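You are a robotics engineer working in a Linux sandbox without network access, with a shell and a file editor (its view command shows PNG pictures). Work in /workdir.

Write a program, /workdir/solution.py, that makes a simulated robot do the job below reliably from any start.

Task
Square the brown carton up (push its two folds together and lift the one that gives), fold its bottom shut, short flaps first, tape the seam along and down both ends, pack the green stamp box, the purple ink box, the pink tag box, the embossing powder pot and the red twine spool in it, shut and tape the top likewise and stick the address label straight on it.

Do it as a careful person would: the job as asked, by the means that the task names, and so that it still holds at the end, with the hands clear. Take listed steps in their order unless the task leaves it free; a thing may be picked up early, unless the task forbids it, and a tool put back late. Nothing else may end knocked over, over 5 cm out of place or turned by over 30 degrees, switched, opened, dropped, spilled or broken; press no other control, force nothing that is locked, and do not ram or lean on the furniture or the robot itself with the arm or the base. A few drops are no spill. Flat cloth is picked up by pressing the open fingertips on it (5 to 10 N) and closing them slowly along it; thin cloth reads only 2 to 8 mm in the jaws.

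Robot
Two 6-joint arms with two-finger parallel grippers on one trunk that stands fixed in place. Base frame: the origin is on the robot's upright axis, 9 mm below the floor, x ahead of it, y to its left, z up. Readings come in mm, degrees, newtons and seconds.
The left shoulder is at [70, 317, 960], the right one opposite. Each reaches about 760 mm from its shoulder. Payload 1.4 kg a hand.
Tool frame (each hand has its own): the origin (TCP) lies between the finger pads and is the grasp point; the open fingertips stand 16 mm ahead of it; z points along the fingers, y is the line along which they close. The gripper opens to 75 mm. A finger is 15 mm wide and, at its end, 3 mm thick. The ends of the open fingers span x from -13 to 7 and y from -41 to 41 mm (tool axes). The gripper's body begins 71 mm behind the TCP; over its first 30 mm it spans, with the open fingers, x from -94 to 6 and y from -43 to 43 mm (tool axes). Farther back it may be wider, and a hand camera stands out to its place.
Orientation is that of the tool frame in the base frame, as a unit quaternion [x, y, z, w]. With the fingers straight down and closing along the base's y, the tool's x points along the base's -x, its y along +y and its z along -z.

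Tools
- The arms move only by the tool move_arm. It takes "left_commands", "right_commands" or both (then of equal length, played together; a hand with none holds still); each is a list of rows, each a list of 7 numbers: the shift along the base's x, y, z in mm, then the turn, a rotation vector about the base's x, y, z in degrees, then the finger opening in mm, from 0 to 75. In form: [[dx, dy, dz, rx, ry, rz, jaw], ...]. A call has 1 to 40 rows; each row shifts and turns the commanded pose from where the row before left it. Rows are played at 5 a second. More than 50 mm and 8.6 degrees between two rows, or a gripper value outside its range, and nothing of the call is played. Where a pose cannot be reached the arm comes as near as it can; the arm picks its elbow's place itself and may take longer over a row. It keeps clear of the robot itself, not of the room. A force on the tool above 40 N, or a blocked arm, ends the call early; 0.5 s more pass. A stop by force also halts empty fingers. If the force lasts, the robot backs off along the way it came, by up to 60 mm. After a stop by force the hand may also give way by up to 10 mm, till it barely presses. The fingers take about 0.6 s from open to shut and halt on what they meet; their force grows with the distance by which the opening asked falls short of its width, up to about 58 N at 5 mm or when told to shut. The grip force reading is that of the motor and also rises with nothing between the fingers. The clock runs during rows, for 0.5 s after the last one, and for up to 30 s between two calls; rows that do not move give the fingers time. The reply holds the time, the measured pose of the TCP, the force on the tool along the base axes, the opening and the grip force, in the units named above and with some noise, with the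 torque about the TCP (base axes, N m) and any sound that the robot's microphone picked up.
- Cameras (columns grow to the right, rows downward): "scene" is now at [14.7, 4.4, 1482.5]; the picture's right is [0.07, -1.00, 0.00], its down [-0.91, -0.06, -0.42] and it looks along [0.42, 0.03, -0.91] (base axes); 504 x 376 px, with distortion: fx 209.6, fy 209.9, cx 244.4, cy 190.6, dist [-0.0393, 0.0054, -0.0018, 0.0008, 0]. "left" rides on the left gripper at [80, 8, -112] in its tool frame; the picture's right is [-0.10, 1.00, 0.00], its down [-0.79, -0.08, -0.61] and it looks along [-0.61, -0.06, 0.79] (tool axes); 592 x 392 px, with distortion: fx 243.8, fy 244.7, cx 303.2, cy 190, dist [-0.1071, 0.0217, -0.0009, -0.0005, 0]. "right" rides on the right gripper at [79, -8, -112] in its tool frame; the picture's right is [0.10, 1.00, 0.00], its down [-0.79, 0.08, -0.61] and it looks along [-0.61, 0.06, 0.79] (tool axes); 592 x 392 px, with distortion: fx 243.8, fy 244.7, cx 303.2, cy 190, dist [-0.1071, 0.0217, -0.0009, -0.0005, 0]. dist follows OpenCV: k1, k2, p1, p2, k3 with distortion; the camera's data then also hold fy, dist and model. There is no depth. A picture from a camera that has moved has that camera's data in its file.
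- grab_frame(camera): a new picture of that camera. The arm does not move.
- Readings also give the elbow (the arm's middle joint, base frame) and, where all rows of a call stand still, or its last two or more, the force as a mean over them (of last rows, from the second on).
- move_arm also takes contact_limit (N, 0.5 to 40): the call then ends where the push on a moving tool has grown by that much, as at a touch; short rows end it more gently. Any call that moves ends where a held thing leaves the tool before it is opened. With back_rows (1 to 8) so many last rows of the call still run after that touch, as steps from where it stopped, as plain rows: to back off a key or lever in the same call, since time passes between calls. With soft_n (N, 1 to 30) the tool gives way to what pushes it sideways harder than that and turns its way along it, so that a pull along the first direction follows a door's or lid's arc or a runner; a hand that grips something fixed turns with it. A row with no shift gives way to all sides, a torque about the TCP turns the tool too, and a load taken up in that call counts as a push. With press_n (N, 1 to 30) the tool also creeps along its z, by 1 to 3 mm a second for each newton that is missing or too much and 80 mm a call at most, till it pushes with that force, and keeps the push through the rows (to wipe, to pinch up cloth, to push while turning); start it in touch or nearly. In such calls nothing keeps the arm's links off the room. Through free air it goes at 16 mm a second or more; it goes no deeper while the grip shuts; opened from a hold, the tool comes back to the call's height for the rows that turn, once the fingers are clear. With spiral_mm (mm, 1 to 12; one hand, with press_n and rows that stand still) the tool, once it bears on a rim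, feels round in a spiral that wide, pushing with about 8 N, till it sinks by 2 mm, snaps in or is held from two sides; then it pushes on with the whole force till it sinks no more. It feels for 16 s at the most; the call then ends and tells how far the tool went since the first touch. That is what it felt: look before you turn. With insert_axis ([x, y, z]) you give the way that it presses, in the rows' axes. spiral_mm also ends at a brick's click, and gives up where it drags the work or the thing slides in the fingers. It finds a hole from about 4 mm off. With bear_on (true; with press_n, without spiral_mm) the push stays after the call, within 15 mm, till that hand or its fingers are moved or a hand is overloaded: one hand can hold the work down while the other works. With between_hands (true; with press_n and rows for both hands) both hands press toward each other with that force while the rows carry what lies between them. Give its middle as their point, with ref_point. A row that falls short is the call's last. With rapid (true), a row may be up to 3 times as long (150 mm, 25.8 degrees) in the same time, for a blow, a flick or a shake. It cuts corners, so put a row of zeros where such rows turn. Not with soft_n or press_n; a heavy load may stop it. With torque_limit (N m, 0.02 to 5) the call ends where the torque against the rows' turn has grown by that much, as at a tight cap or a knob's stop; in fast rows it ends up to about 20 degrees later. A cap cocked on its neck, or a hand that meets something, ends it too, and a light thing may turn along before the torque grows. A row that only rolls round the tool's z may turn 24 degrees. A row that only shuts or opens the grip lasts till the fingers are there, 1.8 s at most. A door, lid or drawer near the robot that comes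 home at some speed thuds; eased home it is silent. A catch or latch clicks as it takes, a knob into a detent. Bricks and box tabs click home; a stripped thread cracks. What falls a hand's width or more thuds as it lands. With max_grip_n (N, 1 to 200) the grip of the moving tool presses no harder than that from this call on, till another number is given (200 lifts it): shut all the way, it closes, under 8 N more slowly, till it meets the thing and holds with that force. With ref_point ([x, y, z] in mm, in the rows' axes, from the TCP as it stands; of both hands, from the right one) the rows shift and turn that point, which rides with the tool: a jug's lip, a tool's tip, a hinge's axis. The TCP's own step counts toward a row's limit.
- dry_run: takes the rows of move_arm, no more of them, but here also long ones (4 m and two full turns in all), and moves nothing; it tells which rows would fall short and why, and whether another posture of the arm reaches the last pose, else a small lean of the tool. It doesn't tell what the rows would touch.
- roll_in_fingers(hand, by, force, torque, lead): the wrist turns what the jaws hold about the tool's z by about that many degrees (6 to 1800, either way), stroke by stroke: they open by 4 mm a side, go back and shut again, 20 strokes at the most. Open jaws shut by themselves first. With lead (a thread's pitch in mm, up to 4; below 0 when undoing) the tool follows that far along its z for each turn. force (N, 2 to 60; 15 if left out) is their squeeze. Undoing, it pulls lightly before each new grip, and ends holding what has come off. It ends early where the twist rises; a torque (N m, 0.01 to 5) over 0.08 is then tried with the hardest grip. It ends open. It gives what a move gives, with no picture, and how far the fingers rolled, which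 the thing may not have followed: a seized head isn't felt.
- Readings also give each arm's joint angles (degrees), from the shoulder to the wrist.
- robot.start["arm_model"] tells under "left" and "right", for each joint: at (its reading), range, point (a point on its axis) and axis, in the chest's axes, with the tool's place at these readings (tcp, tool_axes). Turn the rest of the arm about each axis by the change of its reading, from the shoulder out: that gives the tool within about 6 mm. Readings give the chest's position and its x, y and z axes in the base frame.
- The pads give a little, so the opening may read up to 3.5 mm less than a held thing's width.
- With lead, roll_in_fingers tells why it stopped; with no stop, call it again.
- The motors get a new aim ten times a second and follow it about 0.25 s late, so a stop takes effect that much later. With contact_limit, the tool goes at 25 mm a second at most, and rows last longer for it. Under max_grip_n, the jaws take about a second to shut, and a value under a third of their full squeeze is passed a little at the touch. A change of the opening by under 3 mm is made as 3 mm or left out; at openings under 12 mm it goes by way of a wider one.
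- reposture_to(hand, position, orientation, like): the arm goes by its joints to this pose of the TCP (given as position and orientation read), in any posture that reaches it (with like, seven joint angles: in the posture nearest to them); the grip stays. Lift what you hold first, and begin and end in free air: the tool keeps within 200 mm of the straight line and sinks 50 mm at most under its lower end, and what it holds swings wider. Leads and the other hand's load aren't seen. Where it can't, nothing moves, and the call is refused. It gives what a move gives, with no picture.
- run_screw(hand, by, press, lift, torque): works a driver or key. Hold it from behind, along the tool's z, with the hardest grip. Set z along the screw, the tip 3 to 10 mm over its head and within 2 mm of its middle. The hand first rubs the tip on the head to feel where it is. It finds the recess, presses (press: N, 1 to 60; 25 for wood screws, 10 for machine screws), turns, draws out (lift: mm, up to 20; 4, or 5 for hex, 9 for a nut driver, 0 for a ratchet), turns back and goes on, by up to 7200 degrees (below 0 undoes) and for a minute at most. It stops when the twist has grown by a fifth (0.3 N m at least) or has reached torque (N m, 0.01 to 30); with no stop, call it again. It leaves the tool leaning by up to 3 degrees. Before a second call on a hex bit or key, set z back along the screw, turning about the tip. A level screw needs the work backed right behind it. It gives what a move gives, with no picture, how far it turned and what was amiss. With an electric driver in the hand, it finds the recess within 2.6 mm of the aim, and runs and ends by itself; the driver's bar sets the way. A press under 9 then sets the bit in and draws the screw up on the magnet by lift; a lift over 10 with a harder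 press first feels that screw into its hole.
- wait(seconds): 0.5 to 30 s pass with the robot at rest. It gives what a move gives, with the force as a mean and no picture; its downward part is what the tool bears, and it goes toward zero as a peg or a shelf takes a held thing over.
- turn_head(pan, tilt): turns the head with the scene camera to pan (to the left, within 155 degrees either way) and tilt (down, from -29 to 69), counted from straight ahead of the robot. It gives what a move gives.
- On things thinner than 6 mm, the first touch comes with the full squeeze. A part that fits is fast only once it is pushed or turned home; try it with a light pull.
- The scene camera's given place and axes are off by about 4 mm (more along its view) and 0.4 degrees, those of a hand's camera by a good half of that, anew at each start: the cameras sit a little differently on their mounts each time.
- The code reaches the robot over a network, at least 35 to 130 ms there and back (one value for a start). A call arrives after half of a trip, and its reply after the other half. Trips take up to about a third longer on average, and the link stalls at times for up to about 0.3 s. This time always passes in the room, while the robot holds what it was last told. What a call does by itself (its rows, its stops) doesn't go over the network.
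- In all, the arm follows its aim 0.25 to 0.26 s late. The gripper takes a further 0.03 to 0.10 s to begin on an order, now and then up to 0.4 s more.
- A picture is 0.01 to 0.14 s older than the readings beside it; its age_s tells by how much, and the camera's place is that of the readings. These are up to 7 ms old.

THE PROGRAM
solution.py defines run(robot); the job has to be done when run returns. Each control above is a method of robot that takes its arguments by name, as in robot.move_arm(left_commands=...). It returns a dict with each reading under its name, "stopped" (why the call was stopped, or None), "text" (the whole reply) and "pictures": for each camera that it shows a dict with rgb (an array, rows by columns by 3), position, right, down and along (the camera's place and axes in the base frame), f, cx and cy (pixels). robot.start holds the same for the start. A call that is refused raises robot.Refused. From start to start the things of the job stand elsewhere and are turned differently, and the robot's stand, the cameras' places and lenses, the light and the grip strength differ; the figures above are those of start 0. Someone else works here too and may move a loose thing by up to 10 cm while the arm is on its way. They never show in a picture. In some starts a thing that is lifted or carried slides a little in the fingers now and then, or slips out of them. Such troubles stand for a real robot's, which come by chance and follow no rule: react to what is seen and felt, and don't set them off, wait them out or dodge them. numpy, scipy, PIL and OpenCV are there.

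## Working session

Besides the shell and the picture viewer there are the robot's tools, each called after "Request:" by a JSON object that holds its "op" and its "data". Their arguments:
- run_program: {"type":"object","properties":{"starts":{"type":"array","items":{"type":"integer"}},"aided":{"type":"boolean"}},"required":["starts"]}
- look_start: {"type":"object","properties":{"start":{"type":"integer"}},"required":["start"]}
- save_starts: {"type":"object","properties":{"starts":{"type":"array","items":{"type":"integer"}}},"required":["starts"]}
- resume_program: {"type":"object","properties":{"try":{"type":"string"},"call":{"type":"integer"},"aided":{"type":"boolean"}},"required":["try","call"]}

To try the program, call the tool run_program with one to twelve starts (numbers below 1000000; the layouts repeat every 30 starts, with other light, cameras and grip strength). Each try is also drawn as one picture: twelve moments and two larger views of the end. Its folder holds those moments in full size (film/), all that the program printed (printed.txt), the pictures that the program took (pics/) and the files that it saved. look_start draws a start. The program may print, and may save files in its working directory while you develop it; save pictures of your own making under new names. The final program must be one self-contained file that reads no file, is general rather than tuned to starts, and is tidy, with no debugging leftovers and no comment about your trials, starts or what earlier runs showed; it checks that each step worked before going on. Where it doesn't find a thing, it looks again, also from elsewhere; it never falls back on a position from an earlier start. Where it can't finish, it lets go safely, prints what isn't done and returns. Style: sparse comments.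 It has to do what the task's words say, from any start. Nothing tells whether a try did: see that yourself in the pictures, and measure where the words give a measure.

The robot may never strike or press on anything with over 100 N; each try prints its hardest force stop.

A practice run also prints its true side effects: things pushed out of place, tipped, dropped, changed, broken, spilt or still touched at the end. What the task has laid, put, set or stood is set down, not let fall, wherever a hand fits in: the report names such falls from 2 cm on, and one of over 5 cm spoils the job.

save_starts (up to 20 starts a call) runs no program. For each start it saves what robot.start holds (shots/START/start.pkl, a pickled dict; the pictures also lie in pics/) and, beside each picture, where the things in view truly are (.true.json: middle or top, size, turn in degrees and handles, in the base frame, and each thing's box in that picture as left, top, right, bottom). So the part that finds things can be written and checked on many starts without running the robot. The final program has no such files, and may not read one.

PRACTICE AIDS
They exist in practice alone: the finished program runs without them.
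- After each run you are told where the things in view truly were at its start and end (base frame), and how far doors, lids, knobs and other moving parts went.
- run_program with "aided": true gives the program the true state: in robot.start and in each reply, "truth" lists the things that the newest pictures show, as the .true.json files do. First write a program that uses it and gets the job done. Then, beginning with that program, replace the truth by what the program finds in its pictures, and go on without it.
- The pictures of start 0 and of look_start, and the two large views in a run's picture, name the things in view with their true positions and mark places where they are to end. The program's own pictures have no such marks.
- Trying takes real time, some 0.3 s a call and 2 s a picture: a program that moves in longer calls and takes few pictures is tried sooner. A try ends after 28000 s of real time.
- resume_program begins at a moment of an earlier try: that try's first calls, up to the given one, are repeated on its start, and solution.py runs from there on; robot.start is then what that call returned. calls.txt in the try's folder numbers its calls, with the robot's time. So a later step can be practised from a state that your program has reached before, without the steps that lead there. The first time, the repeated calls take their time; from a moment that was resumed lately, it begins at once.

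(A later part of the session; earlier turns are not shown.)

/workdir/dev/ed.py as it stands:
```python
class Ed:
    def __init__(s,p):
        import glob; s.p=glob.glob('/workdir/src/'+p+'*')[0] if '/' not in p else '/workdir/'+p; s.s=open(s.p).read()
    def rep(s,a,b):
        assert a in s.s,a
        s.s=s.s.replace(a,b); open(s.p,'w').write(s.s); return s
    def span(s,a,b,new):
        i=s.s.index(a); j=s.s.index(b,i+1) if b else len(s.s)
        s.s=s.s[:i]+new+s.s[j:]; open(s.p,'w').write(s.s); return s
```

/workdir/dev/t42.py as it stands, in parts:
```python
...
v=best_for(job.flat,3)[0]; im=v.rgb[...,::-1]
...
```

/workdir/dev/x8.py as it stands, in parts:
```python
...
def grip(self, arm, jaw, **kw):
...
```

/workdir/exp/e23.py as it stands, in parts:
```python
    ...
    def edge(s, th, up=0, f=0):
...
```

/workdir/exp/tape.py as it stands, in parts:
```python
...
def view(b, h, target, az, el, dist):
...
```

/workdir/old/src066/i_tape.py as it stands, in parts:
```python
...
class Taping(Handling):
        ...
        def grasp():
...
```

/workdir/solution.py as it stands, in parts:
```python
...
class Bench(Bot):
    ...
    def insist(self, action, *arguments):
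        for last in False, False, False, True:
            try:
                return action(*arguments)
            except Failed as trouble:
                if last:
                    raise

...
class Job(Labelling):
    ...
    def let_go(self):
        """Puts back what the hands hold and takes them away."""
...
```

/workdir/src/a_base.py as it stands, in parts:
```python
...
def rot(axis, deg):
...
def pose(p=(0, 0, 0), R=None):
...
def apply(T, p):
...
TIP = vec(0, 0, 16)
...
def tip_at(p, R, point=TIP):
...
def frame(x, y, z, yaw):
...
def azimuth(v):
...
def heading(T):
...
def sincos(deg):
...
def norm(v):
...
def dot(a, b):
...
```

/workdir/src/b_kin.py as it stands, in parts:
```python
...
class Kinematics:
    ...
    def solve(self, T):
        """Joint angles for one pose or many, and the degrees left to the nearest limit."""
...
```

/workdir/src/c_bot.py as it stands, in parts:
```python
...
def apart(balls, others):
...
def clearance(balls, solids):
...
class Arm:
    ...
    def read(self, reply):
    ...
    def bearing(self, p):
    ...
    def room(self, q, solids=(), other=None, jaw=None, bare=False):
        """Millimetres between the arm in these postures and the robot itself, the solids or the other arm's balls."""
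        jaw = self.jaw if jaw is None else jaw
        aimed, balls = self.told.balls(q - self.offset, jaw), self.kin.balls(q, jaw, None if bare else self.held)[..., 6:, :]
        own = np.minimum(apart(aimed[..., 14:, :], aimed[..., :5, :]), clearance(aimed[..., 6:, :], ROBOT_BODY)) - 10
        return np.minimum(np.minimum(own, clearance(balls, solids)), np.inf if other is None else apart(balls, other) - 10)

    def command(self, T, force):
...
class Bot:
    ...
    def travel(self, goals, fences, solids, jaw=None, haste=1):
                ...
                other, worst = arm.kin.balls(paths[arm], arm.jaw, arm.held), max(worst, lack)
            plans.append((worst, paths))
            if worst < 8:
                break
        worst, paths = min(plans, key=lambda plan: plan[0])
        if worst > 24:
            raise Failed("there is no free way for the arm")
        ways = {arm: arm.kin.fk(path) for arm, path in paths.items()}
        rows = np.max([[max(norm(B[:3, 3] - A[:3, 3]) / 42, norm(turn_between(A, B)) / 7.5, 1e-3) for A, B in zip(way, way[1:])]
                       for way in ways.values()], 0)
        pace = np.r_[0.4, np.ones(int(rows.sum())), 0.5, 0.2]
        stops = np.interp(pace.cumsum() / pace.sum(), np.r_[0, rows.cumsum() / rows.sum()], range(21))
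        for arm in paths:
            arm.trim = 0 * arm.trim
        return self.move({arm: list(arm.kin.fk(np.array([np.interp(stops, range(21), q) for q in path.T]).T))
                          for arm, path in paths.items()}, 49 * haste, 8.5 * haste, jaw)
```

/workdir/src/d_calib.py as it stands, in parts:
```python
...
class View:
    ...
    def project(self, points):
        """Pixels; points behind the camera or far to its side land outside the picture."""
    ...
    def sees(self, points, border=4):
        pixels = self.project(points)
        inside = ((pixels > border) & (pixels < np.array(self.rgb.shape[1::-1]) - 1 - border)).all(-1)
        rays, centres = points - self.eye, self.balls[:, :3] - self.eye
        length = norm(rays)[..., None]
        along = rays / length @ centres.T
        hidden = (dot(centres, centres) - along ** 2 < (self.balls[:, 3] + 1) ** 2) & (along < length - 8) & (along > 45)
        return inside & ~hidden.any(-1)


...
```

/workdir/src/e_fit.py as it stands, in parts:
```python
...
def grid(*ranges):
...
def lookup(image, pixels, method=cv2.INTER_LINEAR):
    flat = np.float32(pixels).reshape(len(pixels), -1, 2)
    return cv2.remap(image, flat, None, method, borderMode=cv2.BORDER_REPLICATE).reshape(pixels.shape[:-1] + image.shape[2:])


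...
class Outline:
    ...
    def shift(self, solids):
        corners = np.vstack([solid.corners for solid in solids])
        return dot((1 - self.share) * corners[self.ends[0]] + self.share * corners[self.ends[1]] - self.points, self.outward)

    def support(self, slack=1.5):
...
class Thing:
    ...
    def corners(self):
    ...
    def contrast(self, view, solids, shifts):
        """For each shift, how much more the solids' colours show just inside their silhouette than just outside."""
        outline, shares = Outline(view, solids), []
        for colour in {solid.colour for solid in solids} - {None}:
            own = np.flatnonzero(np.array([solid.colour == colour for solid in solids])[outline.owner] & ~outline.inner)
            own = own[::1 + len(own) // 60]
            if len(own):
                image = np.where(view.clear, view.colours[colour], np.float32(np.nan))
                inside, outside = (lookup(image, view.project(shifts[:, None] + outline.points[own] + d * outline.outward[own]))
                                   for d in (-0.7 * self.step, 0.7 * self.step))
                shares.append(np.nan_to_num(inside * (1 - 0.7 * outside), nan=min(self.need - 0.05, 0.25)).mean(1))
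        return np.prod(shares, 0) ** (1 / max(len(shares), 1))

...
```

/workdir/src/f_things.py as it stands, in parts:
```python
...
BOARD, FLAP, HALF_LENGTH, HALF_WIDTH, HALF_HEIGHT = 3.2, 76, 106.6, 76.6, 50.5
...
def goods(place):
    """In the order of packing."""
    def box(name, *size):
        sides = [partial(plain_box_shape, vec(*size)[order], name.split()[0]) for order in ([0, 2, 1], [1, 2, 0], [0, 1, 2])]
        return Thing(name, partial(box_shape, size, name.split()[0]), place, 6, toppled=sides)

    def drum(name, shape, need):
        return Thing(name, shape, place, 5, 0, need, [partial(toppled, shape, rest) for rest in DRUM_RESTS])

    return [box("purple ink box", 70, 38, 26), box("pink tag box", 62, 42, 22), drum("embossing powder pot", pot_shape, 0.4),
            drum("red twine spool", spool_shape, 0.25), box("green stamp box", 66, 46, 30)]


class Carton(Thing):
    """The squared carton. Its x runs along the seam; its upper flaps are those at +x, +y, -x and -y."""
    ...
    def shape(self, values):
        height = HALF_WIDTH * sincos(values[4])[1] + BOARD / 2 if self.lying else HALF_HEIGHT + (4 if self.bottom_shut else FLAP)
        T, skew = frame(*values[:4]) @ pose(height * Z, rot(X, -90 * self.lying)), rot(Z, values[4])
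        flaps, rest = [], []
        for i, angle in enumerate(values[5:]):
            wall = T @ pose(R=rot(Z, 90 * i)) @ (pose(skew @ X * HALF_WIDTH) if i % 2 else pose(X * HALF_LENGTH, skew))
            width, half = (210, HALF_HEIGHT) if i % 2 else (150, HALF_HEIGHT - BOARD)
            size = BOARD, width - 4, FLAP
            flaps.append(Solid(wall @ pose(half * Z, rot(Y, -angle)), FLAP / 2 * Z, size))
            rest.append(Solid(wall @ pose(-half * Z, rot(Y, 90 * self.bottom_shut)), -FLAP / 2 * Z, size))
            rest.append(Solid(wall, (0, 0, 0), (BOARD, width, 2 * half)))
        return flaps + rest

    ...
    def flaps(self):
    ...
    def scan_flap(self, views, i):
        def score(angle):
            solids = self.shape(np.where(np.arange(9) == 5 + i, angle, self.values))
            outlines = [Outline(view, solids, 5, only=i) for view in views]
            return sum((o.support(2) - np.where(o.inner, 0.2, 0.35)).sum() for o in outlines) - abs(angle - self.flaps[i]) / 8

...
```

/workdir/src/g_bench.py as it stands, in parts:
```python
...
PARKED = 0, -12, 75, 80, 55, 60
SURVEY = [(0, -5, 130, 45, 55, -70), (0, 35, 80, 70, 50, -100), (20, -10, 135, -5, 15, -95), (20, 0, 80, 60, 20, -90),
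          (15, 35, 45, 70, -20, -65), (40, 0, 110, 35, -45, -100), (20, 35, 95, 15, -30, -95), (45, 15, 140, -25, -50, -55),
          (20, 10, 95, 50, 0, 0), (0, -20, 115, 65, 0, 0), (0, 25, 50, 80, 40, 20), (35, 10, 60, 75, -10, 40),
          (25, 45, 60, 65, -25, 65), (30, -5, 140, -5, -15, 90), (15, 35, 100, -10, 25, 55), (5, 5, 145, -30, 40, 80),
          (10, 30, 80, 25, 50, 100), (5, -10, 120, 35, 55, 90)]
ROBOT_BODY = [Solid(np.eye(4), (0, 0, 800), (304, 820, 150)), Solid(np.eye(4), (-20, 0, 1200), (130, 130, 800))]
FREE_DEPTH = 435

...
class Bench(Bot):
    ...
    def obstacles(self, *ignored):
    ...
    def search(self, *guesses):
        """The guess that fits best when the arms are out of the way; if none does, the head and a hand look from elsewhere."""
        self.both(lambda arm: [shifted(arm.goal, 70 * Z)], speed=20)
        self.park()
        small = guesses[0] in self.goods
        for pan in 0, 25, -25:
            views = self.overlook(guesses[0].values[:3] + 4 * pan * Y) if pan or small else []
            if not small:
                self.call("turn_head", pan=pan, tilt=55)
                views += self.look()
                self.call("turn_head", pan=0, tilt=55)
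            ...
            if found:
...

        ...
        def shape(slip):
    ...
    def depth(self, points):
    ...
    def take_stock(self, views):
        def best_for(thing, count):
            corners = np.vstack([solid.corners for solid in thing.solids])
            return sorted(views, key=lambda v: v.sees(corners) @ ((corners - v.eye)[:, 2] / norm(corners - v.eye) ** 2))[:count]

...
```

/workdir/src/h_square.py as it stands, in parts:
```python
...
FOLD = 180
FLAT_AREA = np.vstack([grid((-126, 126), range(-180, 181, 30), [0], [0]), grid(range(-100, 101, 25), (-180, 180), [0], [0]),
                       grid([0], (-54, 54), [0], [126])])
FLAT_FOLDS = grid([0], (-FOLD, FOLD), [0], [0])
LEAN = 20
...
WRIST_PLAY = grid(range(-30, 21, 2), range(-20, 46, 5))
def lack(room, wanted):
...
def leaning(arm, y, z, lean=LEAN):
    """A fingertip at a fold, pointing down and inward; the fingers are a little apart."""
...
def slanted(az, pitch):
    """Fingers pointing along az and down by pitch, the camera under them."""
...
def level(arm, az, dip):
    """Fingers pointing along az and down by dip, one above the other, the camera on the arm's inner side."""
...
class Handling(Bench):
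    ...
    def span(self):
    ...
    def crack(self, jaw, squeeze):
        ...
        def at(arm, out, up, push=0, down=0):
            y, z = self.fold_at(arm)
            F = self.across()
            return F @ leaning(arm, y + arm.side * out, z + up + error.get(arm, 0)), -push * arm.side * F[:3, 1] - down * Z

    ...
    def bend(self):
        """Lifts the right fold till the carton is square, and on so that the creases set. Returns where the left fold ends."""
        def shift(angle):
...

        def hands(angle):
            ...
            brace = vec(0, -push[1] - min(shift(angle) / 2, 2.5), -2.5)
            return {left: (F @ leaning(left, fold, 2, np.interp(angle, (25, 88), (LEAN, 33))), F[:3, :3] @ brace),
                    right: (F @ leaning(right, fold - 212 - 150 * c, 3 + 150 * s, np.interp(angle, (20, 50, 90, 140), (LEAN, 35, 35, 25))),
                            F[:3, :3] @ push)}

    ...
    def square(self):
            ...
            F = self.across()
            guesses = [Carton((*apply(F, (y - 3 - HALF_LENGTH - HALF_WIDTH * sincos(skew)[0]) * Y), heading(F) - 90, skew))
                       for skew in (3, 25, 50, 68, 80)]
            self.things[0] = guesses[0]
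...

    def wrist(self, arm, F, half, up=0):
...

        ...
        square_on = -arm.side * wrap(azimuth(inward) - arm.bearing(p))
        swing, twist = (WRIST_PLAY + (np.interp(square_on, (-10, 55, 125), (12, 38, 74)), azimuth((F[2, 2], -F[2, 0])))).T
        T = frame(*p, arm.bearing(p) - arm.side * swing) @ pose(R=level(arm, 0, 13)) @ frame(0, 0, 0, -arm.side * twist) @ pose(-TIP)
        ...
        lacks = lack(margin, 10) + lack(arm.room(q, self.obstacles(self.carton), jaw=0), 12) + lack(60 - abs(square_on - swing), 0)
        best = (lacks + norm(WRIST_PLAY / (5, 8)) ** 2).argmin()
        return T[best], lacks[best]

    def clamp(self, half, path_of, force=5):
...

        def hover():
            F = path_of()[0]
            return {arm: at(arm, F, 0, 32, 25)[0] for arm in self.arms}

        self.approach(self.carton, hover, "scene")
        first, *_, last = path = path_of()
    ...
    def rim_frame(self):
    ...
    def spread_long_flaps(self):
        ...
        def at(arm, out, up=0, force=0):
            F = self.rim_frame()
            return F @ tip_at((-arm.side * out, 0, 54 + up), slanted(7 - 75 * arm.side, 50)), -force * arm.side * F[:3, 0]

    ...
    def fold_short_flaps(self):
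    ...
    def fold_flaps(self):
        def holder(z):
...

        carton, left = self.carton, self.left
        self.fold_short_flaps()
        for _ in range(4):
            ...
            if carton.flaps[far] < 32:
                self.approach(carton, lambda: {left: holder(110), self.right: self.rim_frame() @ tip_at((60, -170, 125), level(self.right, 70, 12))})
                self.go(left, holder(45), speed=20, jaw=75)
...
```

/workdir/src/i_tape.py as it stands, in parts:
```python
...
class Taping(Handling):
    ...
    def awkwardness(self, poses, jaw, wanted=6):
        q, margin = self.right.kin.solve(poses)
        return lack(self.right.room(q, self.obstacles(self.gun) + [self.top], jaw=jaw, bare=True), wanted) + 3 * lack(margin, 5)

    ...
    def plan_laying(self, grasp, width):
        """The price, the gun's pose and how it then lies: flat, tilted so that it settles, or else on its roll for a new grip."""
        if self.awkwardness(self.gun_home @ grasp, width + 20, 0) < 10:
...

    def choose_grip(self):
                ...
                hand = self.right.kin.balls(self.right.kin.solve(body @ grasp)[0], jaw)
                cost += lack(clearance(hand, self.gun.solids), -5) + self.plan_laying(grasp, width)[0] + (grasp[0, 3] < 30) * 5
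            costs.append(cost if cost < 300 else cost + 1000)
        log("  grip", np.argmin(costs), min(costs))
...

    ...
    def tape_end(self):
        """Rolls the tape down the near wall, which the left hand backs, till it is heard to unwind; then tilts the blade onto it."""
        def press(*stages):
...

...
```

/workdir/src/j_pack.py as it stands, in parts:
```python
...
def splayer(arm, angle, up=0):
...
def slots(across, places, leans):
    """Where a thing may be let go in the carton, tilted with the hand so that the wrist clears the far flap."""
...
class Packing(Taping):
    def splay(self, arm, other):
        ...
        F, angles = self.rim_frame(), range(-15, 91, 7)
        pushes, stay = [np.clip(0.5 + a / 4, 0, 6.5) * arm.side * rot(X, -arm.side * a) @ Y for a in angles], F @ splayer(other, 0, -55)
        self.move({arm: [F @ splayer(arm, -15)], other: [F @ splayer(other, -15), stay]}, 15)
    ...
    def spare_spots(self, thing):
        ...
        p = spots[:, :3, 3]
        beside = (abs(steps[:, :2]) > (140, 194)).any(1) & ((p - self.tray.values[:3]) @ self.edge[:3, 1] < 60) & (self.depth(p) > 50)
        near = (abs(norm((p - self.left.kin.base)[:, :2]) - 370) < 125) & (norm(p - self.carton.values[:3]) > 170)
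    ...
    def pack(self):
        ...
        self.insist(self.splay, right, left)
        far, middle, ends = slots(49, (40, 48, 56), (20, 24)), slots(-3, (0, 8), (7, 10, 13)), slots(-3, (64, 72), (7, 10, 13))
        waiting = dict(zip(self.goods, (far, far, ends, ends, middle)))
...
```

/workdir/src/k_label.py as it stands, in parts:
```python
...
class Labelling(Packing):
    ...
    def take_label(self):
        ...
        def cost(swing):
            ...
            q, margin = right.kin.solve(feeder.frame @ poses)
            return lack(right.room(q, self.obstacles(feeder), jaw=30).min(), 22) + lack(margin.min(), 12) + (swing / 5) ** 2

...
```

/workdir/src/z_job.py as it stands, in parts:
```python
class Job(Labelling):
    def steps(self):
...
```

```bash
cd /workdir && python3 - <<'E'
exec(open('/workdir/dev/ed.py').read())
Ed('c_').rep("""        aimed, balls = self.told.balls(q - self.offset, jaw), self.kin.balls(q, jaw, None if bare else self.held)[..., 6:, :]
""","""        aimed = self.told.balls(q - self.offset, jaw)
        balls = self.kin.balls(q, jaw, None if bare else self.held)[..., 6:, :]
""").rep("""        return np.minimum(np.minimum(own, clearance(balls, solids)), np.inf if other is None else apart(balls, other) - 10)
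""","""        room = np.minimum(own, clearance(balls, solids))
        return room if other is None else np.minimum(room, apart(balls, other) - 10)
""").rep("""1e-3) for A, B in zip(way, way[1:])]
                       for way in ways.values()], 0)""","""1e-3)
                        for A, B in zip(way, way[1:])] for way in ways.values()], 0)""")
Ed('d_').rep("""        hidden = (dot(centres, centres) - along ** 2 < (self.balls[:, 3] + 1) ** 2) & (along < length - 8) & (along > 45)
        return inside & ~hidden.any(-1)""","""        in_line = dot(centres, centres) - along ** 2 < (self.balls[:, 3] + 1) ** 2
        return inside & ~(in_line & (along < length - 8) & (along > 45)).any(-1)""")
Ed('e_').rep("""    return cv2.remap(image, flat, None, method, borderMode=cv2.BORDER_REPLICATE).reshape(pixels.shape[:-1] + image.shape[2:])""",
"""    found = cv2.remap(image, flat, None, method, borderMode=cv2.BORDER_REPLICATE)
    return found.reshape(pixels.shape[:-1] + image.shape[2:])""").rep("""        return dot((1 - self.share) * corners[self.ends[0]] + self.share * corners[self.ends[1]] - self.points, self.outward)""",
"""        points = (1 - self.share) * corners[self.ends[0]] + self.share * corners[self.ends[1]]
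        return dot(points - self.points, self.outward)""").rep("""                inside, outside = (lookup(image, view.project(shifts[:, None] + outline.points[own] + d * outline.outward[own]))
""","""                points = shifts[:, None] + outline.points[own]
                inside, outside = (lookup(image, view.project(points + d * outline.outward[own]))
""")
Ed('f_').rep("""    return [box("purple ink box", 70, 38, 26), box("pink tag box", 62, 42, 22), drum("embossing powder pot", pot_shape, 0.4),
            drum("red twine spool", spool_shape, 0.25), box("green stamp box", 66, 46, 30)]""","""    return [box("purple ink box", 70, 38, 26), box("pink tag box", 62, 42, 22),
            drum("embossing powder pot", pot_shape, 0.4), drum("red twine spool", spool_shape, 0.25),
            box("green stamp box", 66, 46, 30)]""").rep("""        height = HALF_WIDTH * sincos(values[4])[1] + BOARD / 2 if self.lying else HALF_HEIGHT + (4 if self.bottom_shut else FLAP)
""","""        foot = 4 if self.bottom_shut else FLAP
        height = HALF_WIDTH * sincos(values[4])[1] + BOARD / 2 if self.lying else HALF_HEIGHT + foot
""").rep("""            return sum((o.support(2) - np.where(o.inner, 0.2, 0.35)).sum() for o in outlines) - abs(angle - self.flaps[i]) / 8""",
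"""            support = sum((o.support(2) - np.where(o.inner, 0.2, 0.35)).sum() for o in outlines)
            return support - abs(angle - self.flaps[i]) / 8""")
Ed('g_').span("SURVEY = [","ROBOT_BODY = ","""SURVEY = [(0, -5, 130, 45, 55, -70), (0, 35, 80, 70, 50, -100), (20, -10, 135, -5, 15, -95),
          (20, 0, 80, 60, 20, -90), (15, 35, 45, 70, -20, -65), (40, 0, 110, 35, -45, -100),
          (20, 35, 95, 15, -30, -95), (45, 15, 140, -25, -50, -55), (20, 10, 95, 50, 0, 0),
          (0, -20, 115, 65, 0, 0), (0, 25, 50, 80, 40, 20), (35, 10, 60, 75, -10, 40),
          (25, 45, 60, 65, -25, 65), (30, -5, 140, -5, -15, 90), (15, 35, 100, -10, 25, 55),
          (5, 5, 145, -30, 40, 80), (10, 30, 80, 25, 50, 100), (5, -10, 120, 35, 55, 90)]
""").rep("""The guess that fits best when the arms are out of the way; if none does, the head and a hand look from elsewhere.""",
"""The guess that fits best with the arms out of the way; failing that, the cameras look from elsewhere.""").rep("""            return sorted(views, key=lambda v: v.sees(corners) @ ((corners - v.eye)[:, 2] / norm(corners - v.eye) ** 2))[:count]""",
"""            worth = {v: v.sees(corners) @ ((v.eye - corners)[:, 2] / norm(v.eye - corners) ** 2) for v in views}
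            return sorted(views, key=worth.get, reverse=True)[:count]""")
Ed('h_').span("FLAT_AREA = ","FLAT_FOLDS","""FLAT_AREA = np.vstack([grid((-126, 126), range(-180, 181, 30), [0], [0]),
                       grid(range(-100, 101, 25), (-180, 180), [0], [0]), grid([0], (-54, 54), [0], [126])])
""").rep("""            return F @ leaning(arm, y + arm.side * out, z + up + error.get(arm, 0)), -push * arm.side * F[:3, 1] - down * Z""",
"""            force = -push * arm.side * F[:3, 1] - down * Z
            return F @ leaning(arm, y + arm.side * out, z + up + error.get(arm, 0)), force""").rep("Lifts the right fold till the carton is square, and on so that the creases set. Returns where the left fold ends.",
"Lifts the right fold on past square, so that the creases set. Returns where the left fold ends.").rep("""            return {left: (F @ leaning(left, fold, 2, np.interp(angle, (25, 88), (LEAN, 33))), F[:3, :3] @ brace),
                    right: (F @ leaning(right, fold - 212 - 150 * c, 3 + 150 * s, np.interp(angle, (20, 50, 90, 140), (LEAN, 35, 35, 25))),
                            F[:3, :3] @ push)}""","""            lean = np.interp(angle, (20, 50, 90, 140), (LEAN, 35, 35, 25))
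            return {left: (F @ leaning(left, fold, 2, np.interp(angle, (25, 88), (LEAN, 33))), F[:3, :3] @ brace),
                    right: (F @ leaning(right, fold - 212 - 150 * c, 3 + 150 * s, lean), F[:3, :3] @ push)}""").rep("""            guesses = [Carton((*apply(F, (y - 3 - HALF_LENGTH - HALF_WIDTH * sincos(skew)[0]) * Y), heading(F) - 90, skew))
                       for skew in (3, 25, 50, 68, 80)]""","""            middles = {skew: y - 3 - HALF_LENGTH - HALF_WIDTH * sincos(skew)[0] for skew in (3, 25, 50, 68, 80)}
            guesses = [Carton((*apply(F, middle * Y), heading(F) - 90, skew)) for skew, middle in middles.items()]""").span("        swing, twist = (WRIST_PLAY","        best = (lacks","""        natural = np.interp(square_on, (-10, 55, 125), (12, 38, 74)), azimuth((F[2, 2], -F[2, 0]))
        swing, twist = (WRIST_PLAY + natural).T
        T = frame(*p, arm.bearing(p) - arm.side * swing) @ pose(R=level(arm, 0, 13))
        T = T @ frame(0, 0, 0, -arm.side * twist) @ pose(-TIP)
        q, margin = arm.kin.solve(T)
        room = arm.room(q, self.obstacles(self.carton), jaw=0)
        lacks = lack(margin, 10) + lack(room, 12) + lack(60 - abs(square_on - swing), 0)
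""").rep("""            return F @ tip_at((-arm.side * out, 0, 54 + up), slanted(7 - 75 * arm.side, 50)), -force * arm.side * F[:3, 0]""",
"""            T = tip_at((-arm.side * out, 0, 54 + up), slanted(7 - 75 * arm.side, 50))
            return F @ T, -force * arm.side * F[:3, 0]""").rep("""        carton, left = self.carton, self.left
        self.fold_short_flaps()""","""        def hover():
            return {left: holder(110), right: self.rim_frame() @ tip_at((60, -170, 125), level(right, 70, 12))}

        (left, right), carton = self.arms, self.carton
        self.fold_short_flaps()""").rep("lambda: {left: holder(110), self.right: self.rim_frame() @ tip_at((60, -170, 125), level(self.right, 70, 12))}","hover")
Ed('i_').rep("""        return lack(self.right.room(q, self.obstacles(self.gun) + [self.top], jaw=jaw, bare=True), wanted) + 3 * lack(margin, 5)""",
"""        room = self.right.room(q, self.obstacles(self.gun) + [self.top], jaw=jaw, bare=True)
        return lack(room, wanted) + 3 * lack(margin, 5)""").rep("The price, the gun's pose and how it then lies: flat, tilted so that it settles, or else on its roll for a new grip.",
"The price, the gun's pose and how it then lies: flat, or else on its roll for a new grip.").rep("""                cost += lack(clearance(hand, self.gun.solids), -5) + self.plan_laying(grasp, width)[0] + (grasp[0, 3] < 30) * 5""",
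"""                cost += lack(clearance(hand, self.gun.solids), -5)
                cost += self.plan_laying(grasp, width)[0] + (grasp[0, 3] < 30) * 5""").rep("Rolls the tape down the near wall, which the left hand backs, till it is heard to unwind; then tilts the blade onto it.",
"Rolls the tape down the near wall till it is heard to unwind; then tilts the blade onto it.")
Ed('j_').rep("""        pushes, stay = [np.clip(0.5 + a / 4, 0, 6.5) * arm.side * rot(X, -arm.side * a) @ Y for a in angles], F @ splayer(other, 0, -55)""",
"""        pushes = [np.clip(0.5 + a / 4, 0, 6.5) * arm.side * rot(X, -arm.side * a) @ Y for a in angles]
        stay = F @ splayer(other, 0, -55)""").rep("""        beside = (abs(steps[:, :2]) > (140, 194)).any(1) & ((p - self.tray.values[:3]) @ self.edge[:3, 1] < 60) & (self.depth(p) > 50)""",
"""        beside = (abs(steps[:, :2]) > (140, 194)).any(1) & (self.depth(p) > 50)
        beside &= (p - self.tray.values[:3]) @ self.edge[:3, 1] < 60""").rep("""        far, middle, ends = slots(49, (40, 48, 56), (20, 24)), slots(-3, (0, 8), (7, 10, 13)), slots(-3, (64, 72), (7, 10, 13))""",
"""        far = slots(49, (40, 48, 56), (20, 24))
        middle, ends = slots(-3, (0, 8), (7, 10, 13)), slots(-3, (64, 72), (7, 10, 13))""")
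Ed('k_').rep("""            return lack(right.room(q, self.obstacles(feeder), jaw=30).min(), 22) + lack(margin.min(), 12) + (swing / 5) ** 2""",
"""            room = right.room(q, self.obstacles(feeder), jaw=30)
            return lack(room.min(), 22) + lack(margin.min(), 12) + (swing / 5) ** 2""")
E
python3 dev/wrap.py w | grep -A1 '!!'; ./final.py; diff -r old/src_085 src | grep -c '^>'; grep -n "SURVEY = " -A8 src/g_bench.py; grep -n "FLAT_AREA = " -A3 src/h_square.py
```

```text
unused run
unused __missing__
2270 lines; longest 120
124
4:SURVEY = [(0, -5, 130, 45, 55, -70), (0, 35, 80, 70, 50, -100), (20, -10, 135, -5, 15, -95),
5-          (20, 0, 80, 60, 20, -90), (15, 35, 45, 70, -20, -65), (40, 0, 110, 35, -45, -100),
6-          (20, 35, 95, 15, -30, -95), (45, 15, 140, -25, -50, -55), (20, 10, 95, 50, 0, 0),
7-          (0, -20, 115, 65, 0, 0), (0, 25, 50, 80, 40, 20), (35, 10, 60, 75, -10, 40),
8-          (25, 45, 60, 65, -25, 65), (30, -5, 140, -5, -15, 90), (15, 35, 100, -10, 25, 55),
9-          (5, 5, 145, -30, 40, 80), (10, 30, 80, 25, 50, 100), (5, -10, 120, 35, 55, 90)]
10-ROBOT_BODY = [Solid(np.eye(4), (0, 0, 800), (304, 820, 150)), Solid(np.eye(4), (-20, 0, 1200), (130, 130, 800))]
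11-FREE_DEPTH = 435
12-
4:FLAT_AREA = np.vstack([grid((-126, 126), range(-180, 181, 30), [0], [0]),
5-                       grid(range(-100, 101, 25), (-180, 180), [0], [0]), grid([0], (-54, 54), [0], [126])])
6-FLAT_FOLDS = grid([0], (-FOLD, FOLD), [0], [0])
7-LEAN = 20
```

```bash
cd /workdir && python3 - <<'E'
exec(open('/workdir/dev/ed.py').read())
Ed('z_').rep("""        except Failed as trouble:
            job.let_go()""","""        except Exception as trouble:
            job.let_go()""")
E
./final.py; cp solution.py old/final_087.py
```

```text
unused run
unused __missing__
2270 lines; longest 120
```

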